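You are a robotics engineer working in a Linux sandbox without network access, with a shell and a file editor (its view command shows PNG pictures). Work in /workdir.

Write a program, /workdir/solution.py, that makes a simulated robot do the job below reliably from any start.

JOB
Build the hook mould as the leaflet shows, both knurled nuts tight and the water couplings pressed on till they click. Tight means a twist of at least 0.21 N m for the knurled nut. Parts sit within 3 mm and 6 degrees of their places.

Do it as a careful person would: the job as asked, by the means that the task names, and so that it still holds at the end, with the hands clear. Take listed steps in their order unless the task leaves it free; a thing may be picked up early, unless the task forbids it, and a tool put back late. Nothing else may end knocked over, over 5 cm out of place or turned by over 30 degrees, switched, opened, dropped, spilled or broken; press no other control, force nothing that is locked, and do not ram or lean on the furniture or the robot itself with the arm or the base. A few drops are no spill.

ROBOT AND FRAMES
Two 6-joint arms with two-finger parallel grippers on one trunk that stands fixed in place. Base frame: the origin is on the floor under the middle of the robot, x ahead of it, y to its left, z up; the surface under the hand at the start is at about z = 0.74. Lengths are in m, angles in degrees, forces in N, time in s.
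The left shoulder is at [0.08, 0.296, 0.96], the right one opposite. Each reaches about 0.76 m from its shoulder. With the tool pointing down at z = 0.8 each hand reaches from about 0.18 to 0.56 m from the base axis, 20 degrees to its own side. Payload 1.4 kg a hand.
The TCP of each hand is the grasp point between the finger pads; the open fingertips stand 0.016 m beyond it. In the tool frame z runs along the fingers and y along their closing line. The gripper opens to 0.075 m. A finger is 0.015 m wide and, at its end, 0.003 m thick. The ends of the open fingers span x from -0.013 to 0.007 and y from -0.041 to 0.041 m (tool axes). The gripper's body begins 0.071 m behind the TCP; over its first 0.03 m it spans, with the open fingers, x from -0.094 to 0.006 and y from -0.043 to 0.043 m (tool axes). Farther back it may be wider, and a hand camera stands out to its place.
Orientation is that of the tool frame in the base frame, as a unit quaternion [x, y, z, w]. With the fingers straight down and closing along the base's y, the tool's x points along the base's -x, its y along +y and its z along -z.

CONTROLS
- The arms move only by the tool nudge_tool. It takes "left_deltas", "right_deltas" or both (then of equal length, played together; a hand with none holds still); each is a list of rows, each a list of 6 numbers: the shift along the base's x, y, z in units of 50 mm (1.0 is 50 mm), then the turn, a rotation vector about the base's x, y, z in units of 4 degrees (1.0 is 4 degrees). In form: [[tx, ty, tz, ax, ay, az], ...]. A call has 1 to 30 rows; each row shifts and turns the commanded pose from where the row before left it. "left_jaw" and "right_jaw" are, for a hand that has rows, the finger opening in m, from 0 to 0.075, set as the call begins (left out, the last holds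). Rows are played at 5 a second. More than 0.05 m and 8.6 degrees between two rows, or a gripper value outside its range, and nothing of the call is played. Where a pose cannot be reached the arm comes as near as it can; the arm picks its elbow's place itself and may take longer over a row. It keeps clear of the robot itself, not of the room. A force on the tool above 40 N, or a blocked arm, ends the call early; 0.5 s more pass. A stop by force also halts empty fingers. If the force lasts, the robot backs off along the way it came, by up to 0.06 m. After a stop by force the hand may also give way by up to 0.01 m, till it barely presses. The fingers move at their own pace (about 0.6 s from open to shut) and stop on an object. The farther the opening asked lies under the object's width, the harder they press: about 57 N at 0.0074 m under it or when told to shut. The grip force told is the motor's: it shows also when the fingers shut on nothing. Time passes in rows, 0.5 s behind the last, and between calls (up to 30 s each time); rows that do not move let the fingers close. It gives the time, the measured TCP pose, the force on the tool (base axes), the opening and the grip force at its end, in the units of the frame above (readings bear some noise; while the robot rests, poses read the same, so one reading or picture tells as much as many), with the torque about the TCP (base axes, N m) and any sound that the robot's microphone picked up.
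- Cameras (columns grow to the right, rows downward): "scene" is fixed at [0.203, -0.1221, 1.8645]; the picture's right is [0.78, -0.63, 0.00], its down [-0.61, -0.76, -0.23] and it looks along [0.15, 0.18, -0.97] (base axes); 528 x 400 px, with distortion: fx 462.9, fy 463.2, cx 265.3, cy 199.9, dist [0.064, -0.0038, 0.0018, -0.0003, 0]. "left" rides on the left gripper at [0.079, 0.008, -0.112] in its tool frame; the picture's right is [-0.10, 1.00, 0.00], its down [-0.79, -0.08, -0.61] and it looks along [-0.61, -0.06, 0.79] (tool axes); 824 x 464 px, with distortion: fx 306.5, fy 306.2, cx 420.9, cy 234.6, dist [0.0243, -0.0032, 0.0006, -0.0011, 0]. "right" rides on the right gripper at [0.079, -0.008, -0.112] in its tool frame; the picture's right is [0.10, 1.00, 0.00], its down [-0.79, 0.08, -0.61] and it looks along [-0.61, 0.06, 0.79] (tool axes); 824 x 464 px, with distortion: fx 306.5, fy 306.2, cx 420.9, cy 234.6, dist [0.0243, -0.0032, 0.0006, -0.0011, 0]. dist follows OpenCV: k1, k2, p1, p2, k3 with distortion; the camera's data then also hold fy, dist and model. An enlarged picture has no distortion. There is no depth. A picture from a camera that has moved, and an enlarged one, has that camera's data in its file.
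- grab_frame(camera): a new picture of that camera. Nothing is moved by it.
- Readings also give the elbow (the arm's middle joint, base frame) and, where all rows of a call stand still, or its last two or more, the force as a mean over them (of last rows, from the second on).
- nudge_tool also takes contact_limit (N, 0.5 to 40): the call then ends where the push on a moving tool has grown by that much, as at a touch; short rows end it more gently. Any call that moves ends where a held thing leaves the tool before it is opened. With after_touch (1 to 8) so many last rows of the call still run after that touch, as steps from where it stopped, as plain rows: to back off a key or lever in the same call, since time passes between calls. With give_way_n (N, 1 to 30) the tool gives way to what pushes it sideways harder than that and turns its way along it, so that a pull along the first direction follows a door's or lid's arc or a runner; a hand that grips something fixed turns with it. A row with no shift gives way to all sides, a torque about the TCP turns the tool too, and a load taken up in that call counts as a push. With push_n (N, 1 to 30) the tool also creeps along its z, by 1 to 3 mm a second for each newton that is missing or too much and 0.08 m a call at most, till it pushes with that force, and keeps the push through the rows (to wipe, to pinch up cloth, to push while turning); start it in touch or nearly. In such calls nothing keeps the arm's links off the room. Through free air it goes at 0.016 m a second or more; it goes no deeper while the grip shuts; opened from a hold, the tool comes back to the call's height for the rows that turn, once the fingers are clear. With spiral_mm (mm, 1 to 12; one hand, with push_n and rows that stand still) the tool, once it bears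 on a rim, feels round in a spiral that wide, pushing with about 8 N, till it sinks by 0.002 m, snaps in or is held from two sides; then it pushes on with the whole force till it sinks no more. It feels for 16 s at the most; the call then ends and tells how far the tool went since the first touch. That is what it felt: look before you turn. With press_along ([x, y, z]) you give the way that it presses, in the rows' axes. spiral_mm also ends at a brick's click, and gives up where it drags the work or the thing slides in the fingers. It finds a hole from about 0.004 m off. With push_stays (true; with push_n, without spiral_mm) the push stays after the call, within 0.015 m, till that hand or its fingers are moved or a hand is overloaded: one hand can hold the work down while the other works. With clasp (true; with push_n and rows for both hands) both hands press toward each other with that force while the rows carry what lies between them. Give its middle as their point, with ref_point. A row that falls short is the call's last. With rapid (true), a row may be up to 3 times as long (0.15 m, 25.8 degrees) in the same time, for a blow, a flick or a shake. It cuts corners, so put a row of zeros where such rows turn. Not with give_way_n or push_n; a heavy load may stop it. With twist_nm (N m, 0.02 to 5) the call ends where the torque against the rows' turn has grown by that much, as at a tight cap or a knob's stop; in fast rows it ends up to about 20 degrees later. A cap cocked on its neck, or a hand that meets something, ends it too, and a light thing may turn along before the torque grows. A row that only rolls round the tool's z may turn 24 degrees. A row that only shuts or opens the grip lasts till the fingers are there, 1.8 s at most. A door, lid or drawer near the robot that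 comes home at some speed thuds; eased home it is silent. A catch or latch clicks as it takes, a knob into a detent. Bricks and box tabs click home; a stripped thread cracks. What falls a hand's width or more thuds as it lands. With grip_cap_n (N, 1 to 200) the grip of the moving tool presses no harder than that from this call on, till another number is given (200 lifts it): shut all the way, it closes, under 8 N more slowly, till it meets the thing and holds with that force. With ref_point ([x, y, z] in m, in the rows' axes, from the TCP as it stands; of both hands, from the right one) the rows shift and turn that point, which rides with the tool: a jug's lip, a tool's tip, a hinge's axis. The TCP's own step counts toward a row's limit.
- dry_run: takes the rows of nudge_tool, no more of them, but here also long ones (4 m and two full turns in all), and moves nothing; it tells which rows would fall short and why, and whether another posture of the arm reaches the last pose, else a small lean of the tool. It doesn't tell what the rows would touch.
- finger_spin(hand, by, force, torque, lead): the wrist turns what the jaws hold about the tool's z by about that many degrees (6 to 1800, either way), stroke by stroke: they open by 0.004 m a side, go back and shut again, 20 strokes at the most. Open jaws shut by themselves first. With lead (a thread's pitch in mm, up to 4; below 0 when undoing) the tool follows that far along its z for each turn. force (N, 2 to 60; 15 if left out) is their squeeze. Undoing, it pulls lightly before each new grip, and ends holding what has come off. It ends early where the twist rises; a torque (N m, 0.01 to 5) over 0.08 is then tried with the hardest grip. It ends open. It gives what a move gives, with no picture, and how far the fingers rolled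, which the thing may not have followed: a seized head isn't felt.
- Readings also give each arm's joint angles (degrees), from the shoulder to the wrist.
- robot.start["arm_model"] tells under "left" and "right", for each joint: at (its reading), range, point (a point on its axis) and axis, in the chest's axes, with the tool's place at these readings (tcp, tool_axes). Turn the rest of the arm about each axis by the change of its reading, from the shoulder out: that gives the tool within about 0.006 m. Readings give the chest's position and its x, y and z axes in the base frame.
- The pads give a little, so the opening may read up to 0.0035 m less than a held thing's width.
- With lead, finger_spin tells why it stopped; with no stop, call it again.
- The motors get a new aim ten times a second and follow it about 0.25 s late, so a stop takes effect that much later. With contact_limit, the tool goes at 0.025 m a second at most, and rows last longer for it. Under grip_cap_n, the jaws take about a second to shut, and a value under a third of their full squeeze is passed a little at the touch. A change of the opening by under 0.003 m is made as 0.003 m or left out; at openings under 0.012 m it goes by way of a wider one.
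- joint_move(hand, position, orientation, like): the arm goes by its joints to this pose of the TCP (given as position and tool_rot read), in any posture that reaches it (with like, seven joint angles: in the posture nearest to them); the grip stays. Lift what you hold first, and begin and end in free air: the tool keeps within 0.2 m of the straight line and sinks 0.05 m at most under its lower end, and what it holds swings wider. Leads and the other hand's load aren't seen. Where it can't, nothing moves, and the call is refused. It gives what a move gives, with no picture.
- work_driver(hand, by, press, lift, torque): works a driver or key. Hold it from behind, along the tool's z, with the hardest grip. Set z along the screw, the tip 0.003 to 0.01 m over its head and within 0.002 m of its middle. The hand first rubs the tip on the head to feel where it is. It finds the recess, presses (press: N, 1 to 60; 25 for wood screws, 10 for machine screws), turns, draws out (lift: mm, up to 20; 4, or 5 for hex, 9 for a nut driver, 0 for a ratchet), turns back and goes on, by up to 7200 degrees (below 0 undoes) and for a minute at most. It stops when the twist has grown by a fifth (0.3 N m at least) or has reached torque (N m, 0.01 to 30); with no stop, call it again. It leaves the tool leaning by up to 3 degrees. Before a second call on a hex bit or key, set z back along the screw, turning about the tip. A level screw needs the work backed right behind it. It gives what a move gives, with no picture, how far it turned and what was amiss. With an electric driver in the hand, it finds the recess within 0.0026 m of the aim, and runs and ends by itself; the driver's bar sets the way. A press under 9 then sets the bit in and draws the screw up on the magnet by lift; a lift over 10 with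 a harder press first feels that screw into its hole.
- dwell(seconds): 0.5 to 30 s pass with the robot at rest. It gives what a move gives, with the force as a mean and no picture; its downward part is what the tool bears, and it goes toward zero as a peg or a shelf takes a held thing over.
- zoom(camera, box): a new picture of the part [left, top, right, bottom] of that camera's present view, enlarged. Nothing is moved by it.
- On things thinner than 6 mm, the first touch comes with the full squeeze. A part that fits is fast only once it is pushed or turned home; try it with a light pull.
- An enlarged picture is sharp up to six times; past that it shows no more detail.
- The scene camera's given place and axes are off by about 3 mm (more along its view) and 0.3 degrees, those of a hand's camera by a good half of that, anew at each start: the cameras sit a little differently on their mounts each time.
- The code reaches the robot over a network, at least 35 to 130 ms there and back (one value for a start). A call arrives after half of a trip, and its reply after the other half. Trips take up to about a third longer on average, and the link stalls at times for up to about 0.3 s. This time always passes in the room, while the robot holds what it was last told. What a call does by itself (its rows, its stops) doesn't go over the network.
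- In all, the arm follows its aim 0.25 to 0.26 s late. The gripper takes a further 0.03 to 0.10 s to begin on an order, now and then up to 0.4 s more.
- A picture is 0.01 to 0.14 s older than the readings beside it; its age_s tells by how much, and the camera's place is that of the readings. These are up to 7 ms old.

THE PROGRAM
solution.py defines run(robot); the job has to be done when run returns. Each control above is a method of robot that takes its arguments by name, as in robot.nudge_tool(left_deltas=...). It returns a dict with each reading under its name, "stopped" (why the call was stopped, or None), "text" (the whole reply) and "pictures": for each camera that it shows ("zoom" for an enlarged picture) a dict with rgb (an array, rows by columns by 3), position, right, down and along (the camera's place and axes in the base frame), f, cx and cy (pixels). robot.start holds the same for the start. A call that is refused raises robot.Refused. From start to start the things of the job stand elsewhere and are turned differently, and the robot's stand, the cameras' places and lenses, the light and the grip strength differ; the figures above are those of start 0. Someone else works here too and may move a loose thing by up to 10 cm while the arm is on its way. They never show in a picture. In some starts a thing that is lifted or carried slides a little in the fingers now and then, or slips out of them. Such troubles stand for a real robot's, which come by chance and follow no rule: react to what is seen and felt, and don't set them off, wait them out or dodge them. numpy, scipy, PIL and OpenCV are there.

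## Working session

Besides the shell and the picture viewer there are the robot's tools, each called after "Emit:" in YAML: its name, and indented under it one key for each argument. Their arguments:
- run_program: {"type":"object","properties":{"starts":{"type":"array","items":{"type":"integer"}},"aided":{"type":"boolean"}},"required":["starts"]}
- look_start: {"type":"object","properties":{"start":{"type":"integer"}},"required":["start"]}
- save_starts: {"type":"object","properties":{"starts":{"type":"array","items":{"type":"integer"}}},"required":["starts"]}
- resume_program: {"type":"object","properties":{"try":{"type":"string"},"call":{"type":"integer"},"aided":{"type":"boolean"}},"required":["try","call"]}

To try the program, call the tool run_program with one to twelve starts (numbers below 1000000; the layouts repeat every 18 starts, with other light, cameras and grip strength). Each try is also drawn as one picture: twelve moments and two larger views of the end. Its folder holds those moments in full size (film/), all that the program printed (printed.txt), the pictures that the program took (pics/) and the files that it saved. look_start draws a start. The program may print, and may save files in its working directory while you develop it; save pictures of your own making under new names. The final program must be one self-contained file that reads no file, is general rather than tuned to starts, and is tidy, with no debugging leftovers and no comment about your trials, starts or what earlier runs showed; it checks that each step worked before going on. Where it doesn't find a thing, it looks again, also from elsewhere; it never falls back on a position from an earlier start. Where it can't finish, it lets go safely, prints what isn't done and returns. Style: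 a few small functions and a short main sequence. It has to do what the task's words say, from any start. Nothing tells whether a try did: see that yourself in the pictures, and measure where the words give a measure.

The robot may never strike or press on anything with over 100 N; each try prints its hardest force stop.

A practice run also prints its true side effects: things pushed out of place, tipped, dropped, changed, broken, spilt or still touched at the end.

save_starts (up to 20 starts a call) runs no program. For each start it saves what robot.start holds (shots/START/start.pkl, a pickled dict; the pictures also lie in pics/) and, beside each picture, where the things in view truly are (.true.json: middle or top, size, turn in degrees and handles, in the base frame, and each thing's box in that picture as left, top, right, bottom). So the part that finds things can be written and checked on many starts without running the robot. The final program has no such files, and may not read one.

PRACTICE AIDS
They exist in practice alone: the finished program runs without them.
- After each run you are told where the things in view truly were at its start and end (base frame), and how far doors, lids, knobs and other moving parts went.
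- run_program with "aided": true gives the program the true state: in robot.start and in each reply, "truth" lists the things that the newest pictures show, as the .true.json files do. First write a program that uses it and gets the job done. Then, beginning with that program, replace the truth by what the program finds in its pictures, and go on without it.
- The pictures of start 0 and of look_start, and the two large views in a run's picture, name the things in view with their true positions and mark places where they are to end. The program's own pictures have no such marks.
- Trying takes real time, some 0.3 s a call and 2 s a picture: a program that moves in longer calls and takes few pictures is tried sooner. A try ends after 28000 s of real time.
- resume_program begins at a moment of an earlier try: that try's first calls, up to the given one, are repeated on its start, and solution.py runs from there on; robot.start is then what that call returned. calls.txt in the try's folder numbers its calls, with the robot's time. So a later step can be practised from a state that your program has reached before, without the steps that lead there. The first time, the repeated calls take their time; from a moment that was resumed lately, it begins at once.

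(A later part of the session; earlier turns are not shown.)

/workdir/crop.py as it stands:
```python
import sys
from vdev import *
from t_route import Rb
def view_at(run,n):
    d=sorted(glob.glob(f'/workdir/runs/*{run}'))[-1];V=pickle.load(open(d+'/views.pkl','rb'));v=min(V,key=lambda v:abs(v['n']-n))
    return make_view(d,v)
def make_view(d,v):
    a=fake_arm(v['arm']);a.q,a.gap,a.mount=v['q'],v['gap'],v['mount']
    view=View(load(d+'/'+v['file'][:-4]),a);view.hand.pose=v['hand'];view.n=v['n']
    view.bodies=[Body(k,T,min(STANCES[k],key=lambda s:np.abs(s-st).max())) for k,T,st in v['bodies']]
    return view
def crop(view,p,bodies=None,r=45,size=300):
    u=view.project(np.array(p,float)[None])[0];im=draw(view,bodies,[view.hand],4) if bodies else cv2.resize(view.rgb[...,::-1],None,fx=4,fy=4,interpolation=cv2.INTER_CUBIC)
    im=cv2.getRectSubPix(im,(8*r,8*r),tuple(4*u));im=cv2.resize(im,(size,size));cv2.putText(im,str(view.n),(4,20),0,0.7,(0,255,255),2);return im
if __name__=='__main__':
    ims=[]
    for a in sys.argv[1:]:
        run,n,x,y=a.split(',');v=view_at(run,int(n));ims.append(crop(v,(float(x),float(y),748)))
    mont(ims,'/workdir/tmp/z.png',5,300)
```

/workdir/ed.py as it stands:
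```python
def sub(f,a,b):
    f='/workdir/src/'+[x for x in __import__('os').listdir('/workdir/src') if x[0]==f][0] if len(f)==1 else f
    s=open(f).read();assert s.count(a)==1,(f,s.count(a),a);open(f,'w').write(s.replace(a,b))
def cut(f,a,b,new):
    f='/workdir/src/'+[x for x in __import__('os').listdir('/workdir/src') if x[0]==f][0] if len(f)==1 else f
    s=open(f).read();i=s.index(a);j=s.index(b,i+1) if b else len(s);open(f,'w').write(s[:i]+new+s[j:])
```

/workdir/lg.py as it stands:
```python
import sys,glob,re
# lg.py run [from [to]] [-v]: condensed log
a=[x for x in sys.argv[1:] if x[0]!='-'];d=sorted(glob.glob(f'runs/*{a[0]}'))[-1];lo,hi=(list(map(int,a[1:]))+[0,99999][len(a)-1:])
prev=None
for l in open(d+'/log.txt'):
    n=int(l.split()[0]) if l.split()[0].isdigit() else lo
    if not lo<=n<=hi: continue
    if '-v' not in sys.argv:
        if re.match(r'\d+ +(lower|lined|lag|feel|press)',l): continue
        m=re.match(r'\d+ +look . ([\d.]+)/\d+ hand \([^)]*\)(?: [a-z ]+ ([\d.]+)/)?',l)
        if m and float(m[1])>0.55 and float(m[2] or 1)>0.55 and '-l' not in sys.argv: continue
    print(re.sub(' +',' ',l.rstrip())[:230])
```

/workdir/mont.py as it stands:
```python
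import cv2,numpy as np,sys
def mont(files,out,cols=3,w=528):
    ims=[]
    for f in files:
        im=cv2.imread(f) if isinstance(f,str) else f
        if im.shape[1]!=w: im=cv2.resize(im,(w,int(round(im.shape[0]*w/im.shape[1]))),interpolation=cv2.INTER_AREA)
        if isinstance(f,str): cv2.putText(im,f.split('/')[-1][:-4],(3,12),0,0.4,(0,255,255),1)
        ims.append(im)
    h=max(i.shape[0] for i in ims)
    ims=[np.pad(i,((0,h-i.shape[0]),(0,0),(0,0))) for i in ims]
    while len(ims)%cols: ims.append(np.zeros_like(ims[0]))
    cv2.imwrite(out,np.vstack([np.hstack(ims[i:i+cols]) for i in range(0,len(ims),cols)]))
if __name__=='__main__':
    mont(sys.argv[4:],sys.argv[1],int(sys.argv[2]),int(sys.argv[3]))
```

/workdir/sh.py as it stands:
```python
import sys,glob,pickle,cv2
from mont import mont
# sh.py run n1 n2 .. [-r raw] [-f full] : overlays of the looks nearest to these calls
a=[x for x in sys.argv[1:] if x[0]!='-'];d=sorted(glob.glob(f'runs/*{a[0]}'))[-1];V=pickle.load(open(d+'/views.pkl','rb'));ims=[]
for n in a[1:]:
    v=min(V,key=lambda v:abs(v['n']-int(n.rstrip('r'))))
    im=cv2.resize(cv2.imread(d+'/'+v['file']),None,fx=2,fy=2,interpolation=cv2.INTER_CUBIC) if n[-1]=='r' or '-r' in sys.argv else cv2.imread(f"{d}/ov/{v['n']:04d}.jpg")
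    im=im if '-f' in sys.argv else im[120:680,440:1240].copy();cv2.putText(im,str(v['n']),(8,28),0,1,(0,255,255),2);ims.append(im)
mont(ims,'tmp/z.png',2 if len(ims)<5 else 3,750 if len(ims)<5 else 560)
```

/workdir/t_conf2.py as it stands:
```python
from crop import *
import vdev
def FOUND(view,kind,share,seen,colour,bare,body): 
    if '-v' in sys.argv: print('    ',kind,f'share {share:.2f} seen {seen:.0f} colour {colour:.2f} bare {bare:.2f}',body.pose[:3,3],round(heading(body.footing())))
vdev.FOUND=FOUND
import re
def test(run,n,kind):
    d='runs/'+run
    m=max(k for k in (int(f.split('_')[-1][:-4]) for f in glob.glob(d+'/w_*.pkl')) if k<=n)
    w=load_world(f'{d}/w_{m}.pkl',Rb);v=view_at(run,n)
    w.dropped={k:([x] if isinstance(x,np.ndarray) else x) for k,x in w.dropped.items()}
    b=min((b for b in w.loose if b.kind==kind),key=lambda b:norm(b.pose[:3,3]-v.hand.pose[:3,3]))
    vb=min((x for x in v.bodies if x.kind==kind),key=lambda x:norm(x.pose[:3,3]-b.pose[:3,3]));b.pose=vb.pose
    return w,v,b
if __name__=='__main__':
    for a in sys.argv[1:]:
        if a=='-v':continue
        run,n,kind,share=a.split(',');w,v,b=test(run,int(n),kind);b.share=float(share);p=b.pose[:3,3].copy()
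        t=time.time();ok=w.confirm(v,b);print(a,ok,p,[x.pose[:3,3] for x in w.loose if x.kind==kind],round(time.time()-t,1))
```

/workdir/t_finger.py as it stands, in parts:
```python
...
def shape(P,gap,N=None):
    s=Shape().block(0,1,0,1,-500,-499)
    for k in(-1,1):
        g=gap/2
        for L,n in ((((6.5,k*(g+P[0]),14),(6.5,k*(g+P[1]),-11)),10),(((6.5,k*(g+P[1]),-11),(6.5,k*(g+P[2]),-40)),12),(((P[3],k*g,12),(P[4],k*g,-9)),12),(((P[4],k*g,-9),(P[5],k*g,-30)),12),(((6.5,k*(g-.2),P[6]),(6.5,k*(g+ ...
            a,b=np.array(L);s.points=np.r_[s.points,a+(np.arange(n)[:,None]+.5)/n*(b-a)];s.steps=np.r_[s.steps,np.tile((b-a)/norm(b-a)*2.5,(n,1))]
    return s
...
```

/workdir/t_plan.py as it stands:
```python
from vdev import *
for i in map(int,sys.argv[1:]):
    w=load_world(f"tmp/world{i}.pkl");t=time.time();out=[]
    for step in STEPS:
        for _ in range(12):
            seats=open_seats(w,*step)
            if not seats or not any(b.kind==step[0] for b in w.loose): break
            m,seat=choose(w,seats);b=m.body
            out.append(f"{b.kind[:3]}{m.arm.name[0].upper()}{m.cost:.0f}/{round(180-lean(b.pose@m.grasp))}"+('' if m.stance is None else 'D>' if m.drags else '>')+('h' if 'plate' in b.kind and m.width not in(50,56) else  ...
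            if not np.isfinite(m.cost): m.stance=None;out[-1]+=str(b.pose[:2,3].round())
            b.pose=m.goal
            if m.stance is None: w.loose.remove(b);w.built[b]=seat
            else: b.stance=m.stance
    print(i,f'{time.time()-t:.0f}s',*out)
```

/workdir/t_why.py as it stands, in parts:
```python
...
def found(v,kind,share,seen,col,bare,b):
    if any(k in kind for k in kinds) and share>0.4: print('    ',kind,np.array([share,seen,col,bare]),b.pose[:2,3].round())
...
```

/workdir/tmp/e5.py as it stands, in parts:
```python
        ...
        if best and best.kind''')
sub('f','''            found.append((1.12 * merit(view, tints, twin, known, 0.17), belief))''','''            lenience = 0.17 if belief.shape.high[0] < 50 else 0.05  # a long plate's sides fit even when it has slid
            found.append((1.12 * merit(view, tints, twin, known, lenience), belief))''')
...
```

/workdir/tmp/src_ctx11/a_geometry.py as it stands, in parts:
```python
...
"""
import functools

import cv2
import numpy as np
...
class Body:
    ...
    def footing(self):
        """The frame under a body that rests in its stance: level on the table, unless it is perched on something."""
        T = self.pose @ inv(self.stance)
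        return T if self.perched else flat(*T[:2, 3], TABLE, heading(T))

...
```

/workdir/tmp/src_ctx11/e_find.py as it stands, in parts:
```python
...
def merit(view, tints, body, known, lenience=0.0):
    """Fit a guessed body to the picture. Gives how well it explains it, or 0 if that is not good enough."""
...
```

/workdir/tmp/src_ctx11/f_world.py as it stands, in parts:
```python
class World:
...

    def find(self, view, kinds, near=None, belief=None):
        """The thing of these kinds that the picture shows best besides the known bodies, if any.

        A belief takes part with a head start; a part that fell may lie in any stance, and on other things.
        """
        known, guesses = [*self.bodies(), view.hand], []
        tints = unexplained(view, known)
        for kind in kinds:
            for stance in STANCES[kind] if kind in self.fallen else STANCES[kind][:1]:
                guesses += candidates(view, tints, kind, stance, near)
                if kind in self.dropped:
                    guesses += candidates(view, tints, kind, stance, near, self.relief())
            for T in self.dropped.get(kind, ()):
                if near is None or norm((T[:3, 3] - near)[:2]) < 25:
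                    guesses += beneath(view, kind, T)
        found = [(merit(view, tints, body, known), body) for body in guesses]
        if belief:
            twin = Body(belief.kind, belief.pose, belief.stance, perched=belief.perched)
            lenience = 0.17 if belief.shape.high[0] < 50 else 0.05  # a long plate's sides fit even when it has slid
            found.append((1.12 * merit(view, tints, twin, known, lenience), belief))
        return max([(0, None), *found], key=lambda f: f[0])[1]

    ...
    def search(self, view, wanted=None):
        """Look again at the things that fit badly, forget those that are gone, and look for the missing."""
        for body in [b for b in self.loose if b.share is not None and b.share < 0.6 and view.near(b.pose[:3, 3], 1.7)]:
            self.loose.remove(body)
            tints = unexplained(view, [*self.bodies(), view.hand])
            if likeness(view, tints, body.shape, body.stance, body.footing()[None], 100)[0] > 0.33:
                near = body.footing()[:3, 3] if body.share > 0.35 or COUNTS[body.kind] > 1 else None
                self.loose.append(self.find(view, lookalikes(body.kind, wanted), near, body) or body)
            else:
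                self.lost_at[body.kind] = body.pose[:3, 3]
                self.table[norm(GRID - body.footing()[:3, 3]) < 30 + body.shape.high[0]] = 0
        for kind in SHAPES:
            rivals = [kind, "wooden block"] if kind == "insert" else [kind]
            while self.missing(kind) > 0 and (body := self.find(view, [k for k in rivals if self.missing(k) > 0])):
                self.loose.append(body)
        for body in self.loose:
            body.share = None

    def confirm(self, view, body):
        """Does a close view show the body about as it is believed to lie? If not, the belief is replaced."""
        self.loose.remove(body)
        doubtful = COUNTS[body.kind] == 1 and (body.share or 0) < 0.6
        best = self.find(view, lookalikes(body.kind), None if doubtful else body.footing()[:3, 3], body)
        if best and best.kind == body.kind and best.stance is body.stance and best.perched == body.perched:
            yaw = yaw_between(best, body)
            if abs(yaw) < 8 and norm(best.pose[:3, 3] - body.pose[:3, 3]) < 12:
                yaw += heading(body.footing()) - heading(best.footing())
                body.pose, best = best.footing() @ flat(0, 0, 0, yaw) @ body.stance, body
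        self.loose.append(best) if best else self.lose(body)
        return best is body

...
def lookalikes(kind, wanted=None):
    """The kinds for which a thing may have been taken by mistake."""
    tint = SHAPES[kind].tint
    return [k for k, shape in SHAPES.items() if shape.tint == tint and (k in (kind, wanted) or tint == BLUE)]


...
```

View /workdir/tmp/z.png

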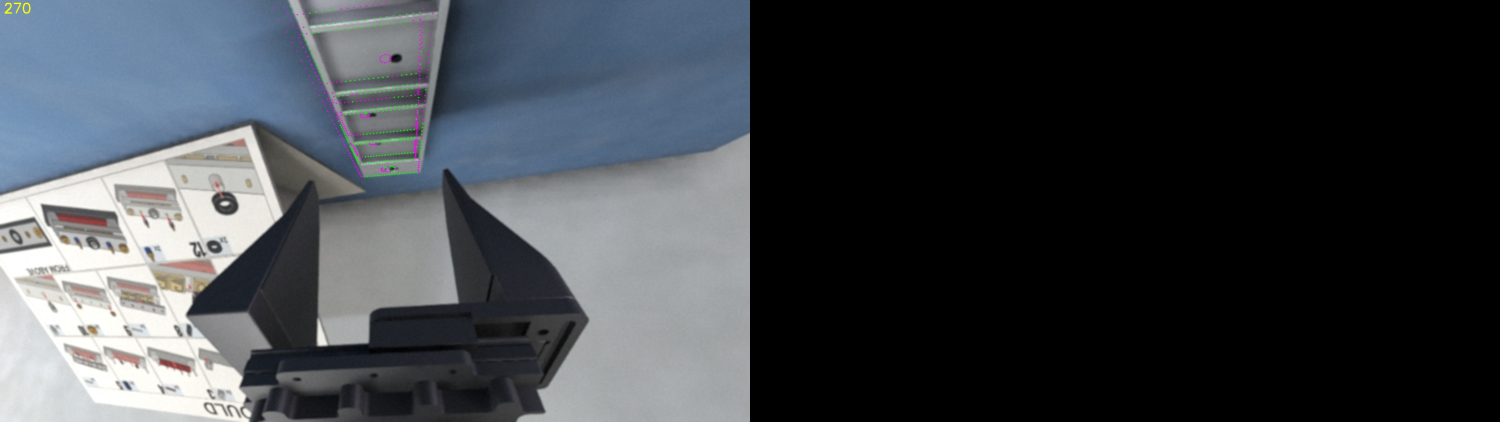

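```bash
cd /workdir && head -30 src/a_geometry.py && cat > tmp/e6.py <<'E'
import sys;sys.path.insert(0,'/workdir')
from ed import *
sub('f','def find(self, view, kinds, near=None, belief=None):','def find(self, view, kinds, places=(None,), belief=None):')
sub('f','''        A belief takes part with a head start; a part that fell may lie in any stance, and on other things.
''','''        It is sought round the places, of which None stands for the whole picture. A belief takes part with a
        head start; a part that fell may lie in any stance, and on other things.
''')
sub('f','''        for kind in kinds:
            for stance in STANCES[kind] if''','''        for kind, near in itertools.product(kinds, places):
            for stance in STANCES[kind] if''')
sub('f','lookalikes(body.kind, wanted), near, body)','lookalikes(body.kind, wanted), [near], body)')
sub('f','None if doubtful else body.footing()[:3, 3], body)','[body.footing()[:3, 3]] + [None] * doubtful, body)')
sub('a','import functools\n','import functools\nimport itertools\n')
E
python tmp/e6.py; grep -n "\.find(" src/*.py; sed -i 's/^        run,n,kind,share=a.split(.,.);w,v,b=test(run,int(n),kind);b.share/        run,n,kind,share=a.split(",")\n        try: w,v,b=test(run,int(n),kind)\n        except ValueError: continue\n        b.share/' t_conf2.py; mapfile -t A < tmp/lows.txt && python t_conf2.py "${A[@]}" "${A[9]}" "${A[9]}" "${A[9]}" "${A[9]}" "${A[9]}"
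```

```text
"""Build the hook mould with two soft arms, guided by their hand cameras.

The arms first look over the table. Shapes of the parts are fitted to the pictures' edges, which finds the parts and
teaches a filter the errors of each arm. Each part is then picked (and set down again, if it needs another grip), lined
up by sight, felt into its place and looked at. Lengths are in mm, angles in degrees; poses are 4 x 4 matrices.
"""
import functools

import cv2
import numpy as np
from scipy.spatial import ConvexHull
from scipy.spatial.transform import Rotation

cv2.setNumThreads(1)

# ---------------------------------------------------------------- geometry

TABLE = 740.0
BARE, GREY, BRASS, RED, BLUE, UNSEEN = range(6)
RANDOM = np.random.default_rng(0)


def turn(axis, degrees):
    """Rotation matrix about a coordinate axis (0, 1, 2)."""
    c, s = np.cos(np.radians(degrees)), np.sin(np.radians(degrees))
    i, j = (axis + 1) % 3, (axis + 2) % 3
    R = np.zeros(c.shape + (3, 3))
    R[..., axis, axis], R[..., i, i], R[..., i, j], R[..., j, i], R[..., j, j] = 1, c, -s, s, c
    return R

src/f_world.py:150:                self.loose.append(self.find(view, lookalikes(body.kind, wanted), [near], body) or body)
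src/f_world.py:156:            while self.missing(kind) > 0 and (body := self.find(view, [k for k in rivals if self.missing(k) > 0])):
src/f_world.py:165:        best = self.find(view, lookalikes(body.kind), [body.footing()[:3, 3]] + [None] * doubtful, body)
050_start272,1045,bush,0.49 True [321.9 142.8 740. ] [array([321.9, 142.8, 740. ])] 0.1
050_start273,109,ejector plate,0.14 False [498.1 -79.1 740. ] [array([482.6, -38.9, 740. ])] 0.2
050_start274,1010,bush,0.59 True [ 440.  -236.2  740. ] [array([ 440. , -236.2,  740. ])] 0.1
050_start275,942,bush,0.53 True [ 428.8 -135.1  740. ] [array([ 428.8, -135.1,  740. ])] 0.1
050_start277,567,cover plate,0.13 False [ 545.5 -306.9  740. ] [array([ 566.2, -295.3,  740.2])] 0.2
050_start279,112,ejector plate,0.08 False [539.7 -10.7 740. ] [] 0.2
050_start279,965,bush,0.55 True [231.5 127.9 740. ] [array([231.5, 127.9, 740. ])] 0.1
050_start280,426,pocket plate,0.54 True [609.8 229.1 740. ] [array([611.3, 230.4, 740. ])] 0.3
050_start280,1180,bush,0.57 True [399.7  21.1 740. ] [array([399.7,  21.1, 740. ])] 0.1
050_start284,270,pocket plate,0.48 True [690.3 330.9 740. ] [array([691.7, 335.5, 740. ])] 0.3
050_start284,1021,bush,0.35 True [ 351.4 -210.7  751. ] [array([ 353.4, -207.9,  751. ])] 0.9
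050_start284,1046,bush,0.28 True [ 363.4 -202.1  751. ] [array([ 354.2, -206.2,  751. ])] 0.9
050_start285,640,cover plate,0.52 True [ 594.  -408.2  740. ] [array([ 593.7, -413.5,  740. ])] 0.2
050_start285,656,cover plate,0.18 False [ 547.1 -414.1  740. ] [array([ 565. , -410.5,  739.8])] 0.2
050_start287,121,ejector plate,0.16 False [471.5 -87.1 740. ] [] 0.2
050_start287,921,bush,0.57 True [ 270.4 -261.9  740. ] [array([ 270.4, -261.9,  740. ])] 0.1
050_start289,657,runner bar,0.57 True [627.4 -92.9 740. ] [array([627.4, -92.9, 740. ])] 0.2
050_start289,744,cover plate,0.12 False [ 496.7 -206.8  740. ] [array([ 486.9, -194. ,  739.9])] 0.2
050_start289,1120,bush,0.54 True [ 247.4 -146.2  740. ] [array([ 247.4, -146.2,  740. ])] 0.1
051_start306,245,pocket plate,0.47 True [542.  506.6 740. ] [array([541.7, 503.5, 740. ])] 0.3
051_start307,111,ejector plate,0.17 False [522.5  16.8 740. ] [array([547.1,  35.8, 739.8])] 0.2
051_start308,1180,bush,0.47 True [322.2 146.  740. ] [array([322.2, 146. , 740. ])] 0.1
051_start310,514,cover plate,0.30 True [ 643.8 -225.4  740. ] [array([ 643.9, -231.1,  740. ])] 0.2
051_start310,543,cover plate,0.46 False [ 348.3 -158.2  740. ] [array([ 347.5, -228.4,  739.9])] 0.2
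051_start310,624,cover plate,0.46 False [ 349.  -157.2  740. ] [array([ 348.3, -227.4,  740. ])] 0.2
051_start310,715,cover plate,0.38 False [ 348.2 -158.7  740. ] [array([ 347.8, -227.6,  740.1])] 0.2
051_start312,272,pocket plate,0.48 False [622.  309.5 740. ] [] 0.3
051_start316,618,cover plate,0.44 True [ 367.9 -475.9  740. ] [array([ 363. , -476.3,  740. ])] 0.2
051_start319,559,runner bar,0.49 True [536.5 324.8 740. ] [array([539.4, 332.2, 740. ])] 0.1
051_start319,932,bush,0.54 True [337.8 154.2 740. ] [array([337.8, 154.2, 740. ])] 0.1
051_start322,987,bush,0.45 True [350.4  92.8 740. ] [array([350.4,  92.8, 740. ])] 0.8
050_start284,270,pocket plate,0.48 True [690.3 330.9 740. ] [array([691.7, 335.5, 740. ])] 0.2
050_start284,270,pocket plate,0.48 True [690.3 330.9 740. ] [array([691.7, 335.5, 740. ])] 0.3
050_start284,270,pocket plate,0.48 True [690.3 330.9 740. ] [array([691.7, 335.5, 740. ])] 0.3
050_start284,270,pocket plate,0.48 True [690.3 330.9 740. ] [array([691.7, 335.5, 740. ])] 0.3
050_start284,270,pocket plate,0.48 True [690.3 330.9 740. ] [array([691.7, 335.5, 740. ])] 0.2
```

```bash
cd /workdir && python t_conf2.py -v "051_start312,272,pocket plate,0.48" "050_start287,121,ejector plate,0.16"; python lg.py 051_start312 268 290 -v | head; python sh.py 051_start312 272 -f
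```

```text
     pocket plate share 0.58 seen 639 colour 0.91 bare 0.30 [620.9 309.1 739.8] 102
     pocket plate share 0.27 seen 638 colour 0.78 bare 0.50 [626.2 292.8 739.8] 103
     pocket plate share 0.23 seen 638 colour 0.81 bare 0.47 [620.  328.  739.9] 103
     pocket plate share 0.21 seen 630 colour 0.90 bare 0.39 [621.6 317.7 740. ] 101
     pocket plate share 0.58 seen 639 colour 0.91 bare 0.30 [620.9 309.2 739.8] 102
     pocket plate share 0.36 seen 637 colour 0.83 bare 0.32 [619.4 316.7 739.9] 102
     pocket plate share 0.24 seen 617 colour 0.72 bare 0.53 [639.1 272.3 740.1] 107
     pocket plate share 0.23 seen 642 colour 0.77 bare 0.55 [638.3 245.3 739.7] 102
     pocket plate share 0.58 seen 639 colour 0.91 bare 0.30 [620.9 309.1 739.8] 102
051_start312,272,pocket plate,0.48 False [622.  309.5 740. ] [] 0.3
     ejector plate share 0.42 seen 153 colour 0.59 bare 0.60 [492.4 -74.6 740. ] 93
     ejector plate share 0.37 seen 152 colour 0.58 bare 0.59 [492.5 -78.1 740. ] 93
     ejector plate share 0.18 seen 233 colour 0.54 bare 0.63 [490.3 -57.8 740. ] 98
     ejector plate share 0.14 seen 168 colour 0.57 bare 0.55 [495.2 -65.4 740. ] 87
     ejector plate share 0.74 seen 188 colour 0.68 bare 0.71 [490. -31. 740.] 93
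     ejector plate share 0.46 seen 183 colour 0.63 bare 0.70 [489.8 -23.8 740. ] 93
     ejector plate share 0.35 seen 195 colour 0.61 bare 0.72 [490.5 -45.3 740. ] 93
     ejector plate share 0.33 seen 178 colour 0.61 bare 0.68 [489.4 -13.3 740. ] 93
     ejector plate share 0.08 seen 160 colour 0.35 bare 0.52 [471.9 -87.  740. ] 93
050_start287,121,ejector plate,0.16 False [471.5 -87.1 740. ] [array([490., -31., 740.])] 0.2
269 look r 0.68/785 hand (-0.2 -0.2 1.3 0.1 -0.0 0.0) spring 0.65/37 true(0.5 -0.3 -0.0 0.0 -3.2)
269 seated 0.65 1.19 (-0.2 -0.1 0.6 -2.9 1.3 0.0)
269 MARK pocket plate t=380 cpu=47
269 PLAN left pocket plate (623.2 307.5) cost 14.60 w 21 tilt 40 to (569.1 315.3) stage 0>0 tilt 40
272 look l 0.47/647 hand (-1.6 1.0 -0.6 -0.3 -0.3 0.4) pocket plate 0.48/647 true(2.8 -2.9 0.0 0.4 0.0)
276 look l 0.58/608 hand (-1.7 -0.4 -0.8 0.1 -0.1 -0.1) pocket plate 0.59/596 true(3.4 -2.8 0.0 0.9 0.0)
285 look l 0.71/562 hand (0.1 -0.4 -1.1 0.2 0.2 -0.2) pocket plate 0.72/541 true(2.3 -2.4 0.0 0.2 0.0)
290 astray 0.49 0.63 (0.1 -0.0 -1.2 0.9 -0.2 0.5)
290 look l 0.74/923 hand (0.4 -0.5 -1.5 0.7 -0.1 0.3) pocket plate 0.78/610 true(-0.5 -2.3 0.0 0.0 0.0)
290 MARK pocket plate t=410 cpu=49
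```

View /workdir/tmp/z.png

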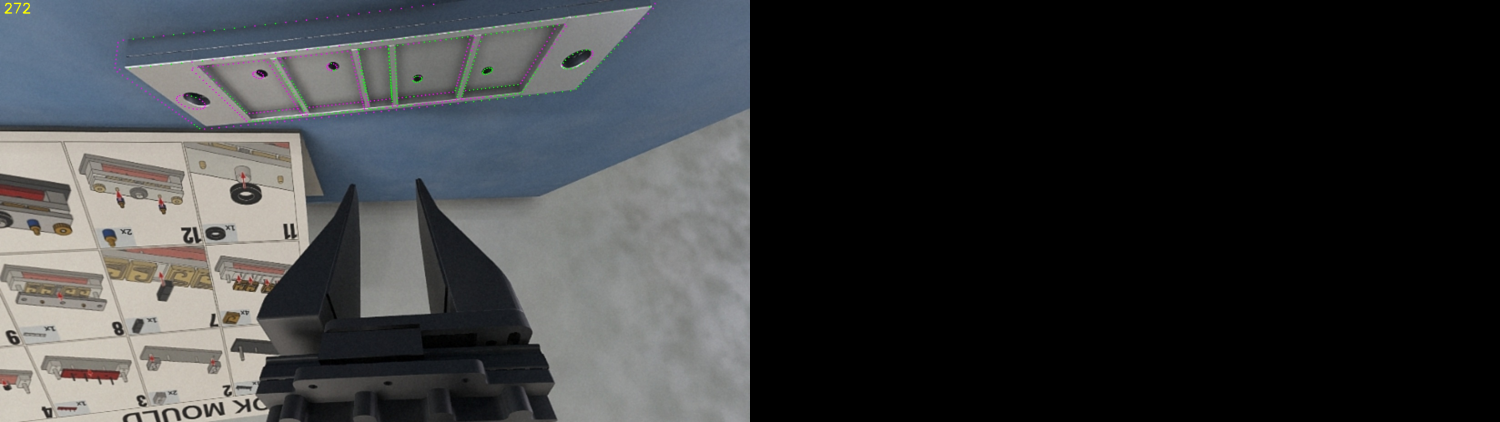

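```bash
cd /workdir && cat > tmp/e7.py <<'E'
import sys;sys.path.insert(0,'/workdir')
from ed import *
sub('f','''            lenience = 0.17 if belief.shape.high[0] < 50 else 0.05  # a long plate's sides fit even when it has slid
            found.append((1.12 * merit(view, tints, twin, known, lenience), belief))''','''            found.append((1.12 * merit(view, tints, twin, known, 0.17), belief))''')
E
python tmp/e7.py; mapfile -t A < tmp/lows.txt && python t_conf2.py "${A[@]}" | grep -v True; (python t_plan.py 1 4 10 > tmp/p1.txt &  python t_plan.py 13 14 3 > tmp/p2.txt; wait); cat tmp/p1.txt tmp/p2.txt
```

```text
050_start273,109,ejector plate,0.14 False [498.1 -79.1 740. ] [array([482.6, -38.9, 740. ])] 0.2
050_start277,567,cover plate,0.13 False [ 545.5 -306.9  740. ] [array([ 566.2, -295.3,  740.2])] 0.2
050_start279,112,ejector plate,0.08 False [539.7 -10.7 740. ] [] 0.2
050_start285,656,cover plate,0.18 False [ 547.1 -414.1  740. ] [array([ 565. , -410.5,  739.8])] 0.2
050_start287,121,ejector plate,0.16 False [471.5 -87.1 740. ] [] 0.2
050_start289,744,cover plate,0.12 False [ 496.7 -206.8  740. ] [array([ 486.9, -194. ,  739.9])] 0.2
051_start307,111,ejector plate,0.17 False [522.5  16.8 740. ] [array([547.1,  35.8, 739.8])] 0.2
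051_start310,543,cover plate,0.46 False [ 348.3 -158.2  740. ] [array([ 347.5, -228.4,  739.9])] 0.2
051_start310,624,cover plate,0.46 False [ 349.  -157.2  740. ] [array([ 348.3, -227.4,  740. ])] 0.2
051_start310,715,cover plate,0.38 False [ 348.2 -158.7  740. ] [array([ 347.8, -227.6,  740.1])] 0.2
1 54s spaR0/10 spaL1/10 ejeL9/30> ejeL3/20 sprL5/0> sprR1/0 sprR12/40 pocL25/40D>h pocL3/30 insR2/10 insL3/20 insR4/0 insL17/54> insL3/10 runR17/48> runR4/20 covR12/20D>h covR1/20 nutR0/10 nutL6/40 busR1/20 rinR2/20 couL7/54> couL1/20 couL10/0> couL7/36> couR1/10
4 44s spaR3/30 spaL10/30 ejeL27/48D>h ejeL11/40> ejeL2/10 sprL1/0 sprL6/20 pocL4/30 insL2/0 insL2/10 insL4/20 insR7/10> insL4/30 runL4/20 covR7/30> covL2/20 nutL1/10 nutR3/30 busR4/0> busL1/20 rinR5/0> rinL2/20 couL10/0> couL7/36> couL1/10
10 47s spaL2/20 spaR3/30 ejeR18/40D>h ejeR3/20 sprR5/20 sprL34/54> sprL8/10 pocL20/40D>h pocL7/40 insR3/0 insR4/0 insL4/30 insL9/10> insL5/30 runL7/0> runR4/30 covR4/10 nutR1/20 nutL2/20 busR2/20 rinR3/30 couL8/54> couR1/20 couL10/54> couL3/30
13 44s spaR1/10 spaL1/10 ejeL16/40D>h ejeR2/20 sprL9/48> sprL2/0 sprR10/40> sprR4/0 pocL16/40D>h pocL2/20 insL2/0 insR3/10 insL3/10 insL4/20 runL4/20 covR3/20 nutR0/10 nutL1/10 busL1/20 rinR3/20 couL7/54> couL1/10 couL8/54> couR1/10
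14 22s spaR0/10 spaL1/10 ejeL16/40D>h ejeL2/10 sprL2/0 sprR2/0 pocL6/40 insL1/10 insL2/0 insL4/20 insR6/0 runR4/30 covR3/20 nutR0/10 nutL1/10 busR2/20 rinR2/20 couL7/54> couL1/10
3 80s spaL0/10 spaR0/10 ejeR1/10 sprR2/0 sprR8/20> sprL1/0 pocL0/10 insL1/10 insR2/10 insR9/0> insR2/0 insR11/10 runL4/20 covR0/10 nutR1/0 nutL1/0 busR3/30 rinR1/10 couL10/10> couR7/54> couR0/10 couR15/10> couL7/54> couL0/10
```

```bash
cd /workdir && cat src/c_arm.py; sed -n 30,181p src/a_geometry.py
```

```text
# ---------------------------------------------------------------- arms

LINKS = ((0, 0, 0), (20, 0, 0), (0, 0, 264), (0, 0, 252.2), (0, 0, 74), (0, 0, 0))
AXES = (2, 1, 1, 1, 0, 2)
BENT = np.array([0, 0, -13.76, 13.76, 0, 0])
LOW, HIGH = np.array([[-148, -88, 26, -88, -88, -118], [148, 118, 175, 88, 88, 118]])
STEADY = 42  # with its elbow straighter than this the arm does not come to rest
STIFFNESS = np.radians([80, 80, 80, 8, 7, 7])
TCP, PAD = pose((44, 0, 166.3)), pose((1, 0, 10))
DOWN, LEANS = pose(R=turn(1, 180)), pose(R=turn(1, sorted(range(-45, 46), key=abs)))
HAND_POINTS = np.array([c for corners in hand_shape(60).corners for c in corners if c[2] < -50 or c[2] > 0])
MOUNTS = {"left": (79, 7.75, -112, -28.41, -31.36, 91.78), "right": (79, -7.75, -112, -30.56, -27.74, 81.13)}


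class Trouble(Exception):
    """A step did not go as planned."""


def chain(q, errors=None):
    """The frames from the shoulder to the TCP, each followed by a small error twist."""
    errors = [np.eye(4)] * 8 if errors is None else from_twists(errors)
    frames = [errors[0]]
    for link, axis, angle, error in zip(LINKS, AXES, (q + BENT).T, errors[1:]):
        frames.append(frames[-1] @ pose(link, turn(axis, angle)) @ error)
    return frames + [frames[-1] @ TCP @ errors[7]]


def solve(T):
    """Joint angles for TCP poses relative to the shoulder; out of reach gives a straight elbow."""
    R = T[..., :3, :3]
    x, y, z = np.moveaxis(T[..., :3, 3] - R @ TCP[:3, 3], -1, 0)
    swing = np.arctan2(y, x)
    c, s = np.cos(swing)[..., None], np.sin(swing)[..., None]
    out, side = c * R[..., 0, :] + s * R[..., 1, :], c * R[..., 1, :] - s * R[..., 0, :]
    pitch = np.arctan2(out[..., 2], R[..., 2, 2]) % (2 * np.pi)
    r, h = np.hypot(x, y) - 20 - 74 * np.sin(pitch), z - 74 * np.cos(pitch)
    bend = np.arccos(np.clip((r * r + h * h - 264 ** 2 - 252.2 ** 2) / (2 * 264 * 252.2), -1, 1))
    lift = np.arctan2(r, h) - np.arctan2(252.2 * np.sin(bend), 264 + 252.2 * np.cos(bend))
    wrist = pitch - lift - bend, -np.arcsin(side[..., 2].clip(-1, 1)), np.arctan2(side[..., 0], side[..., 1])
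    return np.degrees(np.stack((swing, lift, bend, *wrist), -1)) - BENT


def margin(q):
    """The degrees left to the nearest joint limit; those of a nearly straight elbow count less."""
    return np.minimum(np.minimum(q - LOW, HIGH - q).min(-1), (q[..., 2] - LOW[2]) * (q[..., 2] + 10) / 100)


def leverage(q, point):
    """The joint torques (N m) for each unit of force at a point of the tool, and of torque (base axes)."""
    frames = chain(q)
    point = apply(frames[-1], point)
    return np.array([np.r_[np.cross(F[:3, i], point - F[:3, 3]) / 1000, F[:3, i]] for F, i in zip(frames[1:], AXES)])


class Kinematics:
    """Where the hand truly is for given joint readings; a Kalman filter learns the arm's errors."""

    def __init__(self, side):
        self.shoulder = pose((60, 300 * side, 960))
        sizes = np.tile([1.5, 1.5, 1.5, 0.1, 0.1, 0.1], (9, 1))
        sizes[0, :2], sizes[7], sizes[8] = 20, (1.5, 1.5, 1.5, 0.5, 0.7, 0.5), 0.7
        self.offsets = [6 * (j + 1) + 3 + axis for j, axis in enumerate(AXES)]
        sizes.flat[self.offsets] = 2.5
        self.errors, self.doubt, self.last = np.zeros(54), np.diag(sizes.ravel() ** 2), np.full(6, 60)

    @staticmethod
    def loads(q):
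        """How much the hand's weight bends each joint."""
        return -3.3 * leverage(q, (-44, 0, -116))[:, 2]

    def frames(self, q):
        return [self.shoulder @ F for F in chain(q + self.errors[48:] * self.loads(q), self.errors[:48].reshape(8, 6))]

    def tool(self, q):
        return self.frames(q)[-1]

    def ends(self):
        """The errors at the shoulder and at the tool."""
        return self.shoulder @ from_twist(self.errors[:6]), from_twist(self.errors[42:48])

    def roughly(self, T):
        """Joint readings for one or many tool poses, good to a degree."""
        stand, tool = self.ends()
        return solve(inv(stand) @ T @ inv(tool)) - self.errors[self.offsets]

    def joints(self, T):
        """Joint readings for a tool pose. Where that is out of reach, the tool leans about its fingertips."""
        (stand, tool), q = self.ends(), self.roughly(T).clip(LOW, HIGH)
        for _ in range(3):
            pivot = pose(apply(T, PAD[:3, 3]), turn(2, q[0]))
            rest = inv(self.tool(q)) @ stand @ chain(q + self.errors[self.offsets])[-1] @ tool
            options = self.roughly(pivot @ LEANS @ (inv(pivot) @ T @ rest))
            q = options[np.abs(options - options.clip(LOW, HIGH))[:, 1:4].max(1).argmin()].clip(LOW, HIGH)
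        return q

    def motor(self, q):
        """The pose of the motor that stands out from the wrist."""
        return self.ends()[0] @ chain(q + self.errors[self.offsets])[5] @ pose(R=turn(1, -90))

    def room(self, q, points=HAND_POINTS):
        """How far points of the hand keep from the robot's own stand and shoulder."""
        points = apply(self.shoulder @ chain(q)[-1], points)
        stand = np.max((points * (1, 0, 1) + np.abs(points) * (0, 1, 0)) - (168, 455, 894), -1)
        return np.minimum(stand, norm(points[..., :2] - self.shoulder[:2, 3]) - 96).min(-1)

    def blind(self, q):
        """May the stand hide from the camera what lies before the fingers?"""
        return self.room(q, np.linspace((79, 0, -112), (20, 0, 10), 6)) < 15

    def slope(self, q):
        frames = self.frames(q)
        H = np.hstack([carry_twist(inv(F) @ frames[-1]) for F in frames])
        return np.c_[H, H[:, self.offsets] * self.loads(q)]

    def loosen(self, degrees):
        self.doubt[self.offsets, self.offsets] += np.square(degrees)

    def expect(self, q):
        """The covariance of the tool's pose; play in the gears adds to it whenever the joints have moved."""
        if self.last is not q and min(q[2], self.last[2]) < STEADY - 2:
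            self.loosen(np.array([0, 0.7, 0.7, 0.7, 0, 0]))
        motion, self.last = np.abs(q - self.last), q
        self.loosen(np.sqrt(np.minimum(motion, 0.06) ** 2 + 1e-4 * motion + 1e-4))
        H = self.slope(q)
        return H @ self.doubt @ H.T

    def learn(self, q, T, covariance):
        """Take in a tool pose and its covariance that were fitted with this filter's own as a prior."""
        H = self.slope(q)
        prior = H @ self.doubt @ H.T
        gain = self.doubt @ H.T @ np.linalg.inv(prior)
        for _ in range(3):
            self.errors += gain @ to_twist(inv(self.tool(q)) @ T)
        self.doubt -= gain @ (prior - covariance) @ gain.T


class Arm:
    def __init__(self, robot, name):
        self.robot, self.name, self.side = robot, name, 1 if name == "left" else -1
        self.model, self.mount = Kinematics(self.side), from_twist(MOUNTS[name])
        self.held, self.grip, self.heard = None, None, ""
        self.note(robot.start)
        self.aim, self.eye_at_rest = self.q, self.eye(robot.start["pictures"][name])
        self.find_mount(View(robot.start["pictures"][name], self))

    def find_mount(self, view):
        """Correct the camera's place on the hand by where it sees the fingers."""
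        fingers = Body("fingers", view.hand.pose, shape=finger_outline(self.gap))
        fit([view], [fingers], [Hint(fingers, (2, 2, 2, 0.1, 0.1, 0.1), fingers.pose)], reaches=(8, 5, 3, 2))
        self.mount = inv(fingers.pose) @ view.camera

    def feel(self, view):
        """Find by sight how the held part lies in the fingers; it may have slid."""
        body, hand, found = self.held, view.hand, []
        length = np.abs(apply(self.grip, np.vstack(body.shape.corners))[:, 0]).max()
        slide = np.array([1, 0.3, 1, 0.4, 1.5 * min(1, 60 / length), 0.4 + (self.gap < 25) * (body.shape.high[0] > 50)])
        for spread in (0.5, 4):
            body.pose = hand.pose @ self.grip
            if spread > 1:
                body.pose = align(view, [body], [hand], hand.pose @ PAD, np.diag(spread * slide) ** 2) @ body.pose
            hint = Hint(body, spread * slide, hand.pose @ self.grip, axes=inv(self.grip) @ PAD)
            share = fit([view], [body], [hint], [hand], (5, 3, 2)).share[body]
            found.append((share - len(found) * (0.09 + 0.012 * np.sum(hint.rows()[0] ** 2)), body.pose))
            if found[0][0] > self.fit_share - 0.06:
                break
        share, T = max(found, key=lambda f: f[0])
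        if share > 0.4:
            NOTE("   feel", self.fit_share, [round(f[0], 2) for f in found], to_twist(inv(hand.pose @ PAD) @ T @ inv(self.grip) @ PAD))  #D
            self.grip, self.fit_share = inv(hand.pose) @ T, max(share, self.fit_share - 0.02)
        body.pose = hand.pose @ self.grip

    def note(self, reply):
        R = Rotation.from_quat(reply[self.name + "_tool_rot"]).as_matrix()
        self.q = solve(inv(self.model.shoulder) @ pose(np.multiply(reply[self.name + "_position"], 1000), R))
        self.gap, self.reply = 1000 * reply[self.name + "_finger_gap"], reply
        self.heard += str(reply.get("heard") or "")

    @property
    def pose(self):
        return self.model.tool(self.q)

    def hand(self):
        return Body("hand", self.pose, shape=hand_shape(round(self.gap)))

    def look(self):
        """A picture, taken once the arm has stopped swinging."""
        for _ in range(5):
            picture = self.robot.grab_frame(camera=self.name)["pictures"][self.name]
            if norm(self.eye(picture) - self.eye_at_rest) < 2.2:
                break
            NOTE("   swinging", self.eye(picture) - self.eye_at_rest)  #D
            self.play([], rest=1)
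        return View(picture, self)

    def eye(self, picture):
        """How far the camera was, when it took the picture, from where the last readings put it."""
        tool = self.model.shoulder @ chain(self.q)[-1]
        return np.multiply(picture["position"], 1000) - apply(tool, MOUNTS[self.name][:3])

    def play(self, path, step=40, jaw=None, rest=0, **options):
        """Move the aim through joint waypoints, in rows of at most `step` mm."""
        poses, path = [chain(self.aim)[-1]], [q.clip(LOW, HIGH) for q in path]
        for a, b in zip([self.aim, *path], path):
            n = int(np.ceil(max(np.abs(b - a) @ (9, 9, 8, 4.5, 3.5, 1) / step / 3, 1)))
            while True:
                leg = list(chain(np.linspace(a, b, n + 1))[-1])
                shift, angle = norm(np.reshape(rows_between(leg), (-1, 2, 3))).max(0)
                size = max(shift * 50 / step, angle * 4 / min(8.4, step / 3))
                if size <= 1:
                    break
                n = max(n + 1, int(n * size))
            poses += leg[1:]
        rows = rows_between(poses + poses[-1:] * rest)
        if jaw is not None:
            options[self.name + "_jaw"] = float(np.clip(jaw, 0, 75)) / 1000
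        short = False
        for i in range(0, len(rows), 30):
            try:
                self.note(self.robot.nudge_tool(**{self.name + "_deltas": rows[i:i + 30]}, **options))
                stopped, short = self.reply["stopped"], short or "short by" in self.reply["text"]
            except self.robot.Refused as refusal:
                stopped = str(refusal)
            if stopped:
                self.aim = self.q
                raise Trouble(stopped)
        self.aim = self.q if short else [self.aim, *path][-1]
        CALL(self)  #D

    def jaw(self, gap, force=200):
        self.play([], jaw=gap, rest=4, grip_cap_n=force)


def rows_between(poses):
    return [[*(b[:3, 3] - a[:3, 3]) / 50, *to_twist(b @ inv(a))[3:] / 4] for a, b in zip(poses, poses[1:])]


    return R


def pose(p=(0, 0, 0), R=np.eye(3)):
    T = np.zeros(R.shape[:-2] + (4, 4))
    T[..., :3, :3], T[..., :3, 3], T[..., 3, 3] = R, p, 1
    return T


def flat(x, y, z, yaw=0.0):
    return pose((x, y, z), turn(2, yaw))


def inv(T):
    return pose(-T[:3, :3].T @ T[:3, 3], T[:3, :3].T)


def apply(T, points):
    """Points moved by one pose, or by each of many."""
    return np.asarray(points, float) @ T[..., :3, :3].swapaxes(-1, -2) + (T[:, None, :3, 3] if T.ndim > 2 else T[:3, 3])


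def from_twist(v):
    """Pose from a shift and a rotation vector in degrees."""
    return pose(v[:3], cv2.Rodrigues(np.radians(np.asarray(v[3:], float)))[0])


def to_twist(T):
    return np.r_[T[:3, 3], Rotation.from_matrix(T[:3, :3]).as_rotvec(degrees=True)]


def raised(T, height):
    return pose((0, 0, height)) @ T


def heading(T):
    return np.degrees(np.arctan2(T[1, 0], T[0, 0]))


def lean(T):
    return np.degrees(np.arccos(np.clip(T[2, 2], -1, 1)))


def norm(v):
    return np.sqrt(np.einsum("...i,...i", v, v))


def from_twists(twists):
    return pose(twists[:, :3], Rotation.from_rotvec(twists[:, 3:], degrees=True).as_matrix())


def some(count, limit):
    """Indices of at most `limit` items, evenly spread."""
    return np.linspace(0, count - 1, min(count, limit)).astype(int)


class Shape:
    """Convex solids (for hiding and collisions) and the edges that a camera can see."""

    FACES = 18

    def __init__(self, tint=GREY):
        self.tint, self.corners, self.rods, self.planes = tint, [], [], np.zeros((0, self.FACES, 4))
        self.points, self.steps, self.skin = np.zeros((3, 0, 3))
        self.tints = np.zeros(0, int)

    def solid(self, corners, tint=None):
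        hull = ConvexHull(corners)
        self.planes = np.r_[self.planes, [np.resize(np.unique(hull.equations.round(5), axis=0), (self.FACES, 4))]]
        weights = RANDOM.dirichlet((0.6, 0.6, 0.6), int(hull.area / 8 / len(hull.simplices)) + 5)
        skin = np.vstack([hull.points, *(weights @ hull.points[hull.simplices])])
        skin = skin[np.unique(np.floor(skin / max(3, hull.area ** 0.5 / 30)), axis=0, return_index=True)[1]]
        self.skin, self.tints = np.r_[self.skin, skin], np.r_[self.tints, [tint or self.tint] * len(skin)]
        self.corners.append(hull.points)
        self.colours = tuple(set(self.tints) - {UNSEEN})
        self.centres = np.array([(c.min(0) + c.max(0)) / 2 for c in self.corners])
        self.radii = np.array([norm(c - m).max() for c, m in zip(self.corners, self.centres)])
        self.high = np.vstack(self.corners).max(0)
        return self

    def line(self, *path):
        for a, b in zip(np.array(path[:-1], float), np.array(path[1:], float)):
            n = int(np.ceil(norm(b - a) / (2.5 if norm(b - a) < 60 else 5)))
            self.points = np.r_[self.points, a + (np.arange(n)[:, None] + 0.5) / n * (b - a)]
            self.steps = np.r_[self.steps, np.tile((b - a) / n, (n, 1))]
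        return self

    def outline(self, corners, z):
        return self.line(*[(x, y, z) for x, y in corners + corners[:1]])

    def circle(self, x, y, r, z):
        a = np.linspace(0, 2 * np.pi, int(8 + 2 * r), endpoint=False)
        self.points = np.r_[self.points, np.c_[x + r * np.cos(a), y + r * np.sin(a), 0 * a + z]]
        self.steps = np.r_[self.steps, np.c_[-np.sin(a), np.cos(a), 0 * a] * r * a[1]]
        return self

    def block(self, x0, x1, y0, y1, z0, z1):
        return self.solid([(x, y, z) for x in (x0, x1) for y in (y0, y1) for z in (z0, z1)])

    def frame(self, length, width, z0, z1):
        corners = rectangle(0, length, width)
        for x, y in corners:
            self.line((x, y, z0), (x, y, z1))
        return self.outline(corners, z0).outline(corners, z1)

    def box(self, length, width, height, bevel=0.0):
        x, y = length / 2 - bevel, width / 2 - bevel
        return self.block(-x, x, -y, y, bevel, height - bevel).frame(2 * x, 2 * y, bevel, height - bevel)

    def rod(self, x, y, r, z0, z1, rims=(), tint=None):
        a = np.arange(16) * np.pi / 8
        self.solid([(x + r * c, y + r * s, z) for c, s in zip(np.cos(a), np.sin(a)) for z in (z0, z1)], tint)
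        self.rods += [(x, y, r, z) for z in np.arange(z0 + 1.25, z1, 2.5)]
        for z in rims:
            self.circle(x, y, r, z)
        return self

    def edges(self, eye):
        """Edge points and their steps along the edge, with the outlines of rods as seen from eye."""
        if not self.rods:
            return self.points, self.steps
        x, y, r, z = np.array(self.rods * 2).T
        side = np.repeat([1, -1], len(self.rods))
        away = np.maximum(np.hypot(eye[0] - x, eye[1] - y), r)
        a = np.arctan2(eye[1] - y, eye[0] - x) + side * np.arccos(r / away)
        outline = np.c_[x + r * np.cos(a), y + r * np.sin(a), z]
        return np.r_[self.points, outline], np.r_[self.steps, np.tile((0, 0, 2.5), (len(z), 1))]


def rectangle(x, length, width):
    return [(x + i * length / 2, j * width / 2) for i, j in ((-1, -1), (1, -1), (1, 1), (-1, 1))]


class Body:
    """Something with a pose that pictures can improve."""

    def __init__(self, kind, T, stance=np.eye(4), shape=None, perched=False):
        self.kind, self.pose, self.stance, self.shape = kind, T, stance, shape or SHAPES[kind]
        self.sigma, self.share, self.perched = 3.0, None, perched

    def footing(self):
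        """The frame under a body that rests in its stance: level on the table, unless it is perched on something."""
        T = self.pose @ inv(self.stance)
        return T if self.perched else flat(*T[:2, 3], TABLE, heading(T))

    def drop(self, eye):
        """Shift the body along the line of sight till it rests on its footing."""
        ray, height = self.pose[:3, 3] - eye, (self.pose @ inv(self.stance) - self.footing())[2, 3]
        self.pose = pose(-ray * height * ray[2] / (ray[2] ** 2 + 0.05 * ray @ ray)) @ self.pose
        self.pose = self.footing() @ self.stance
```

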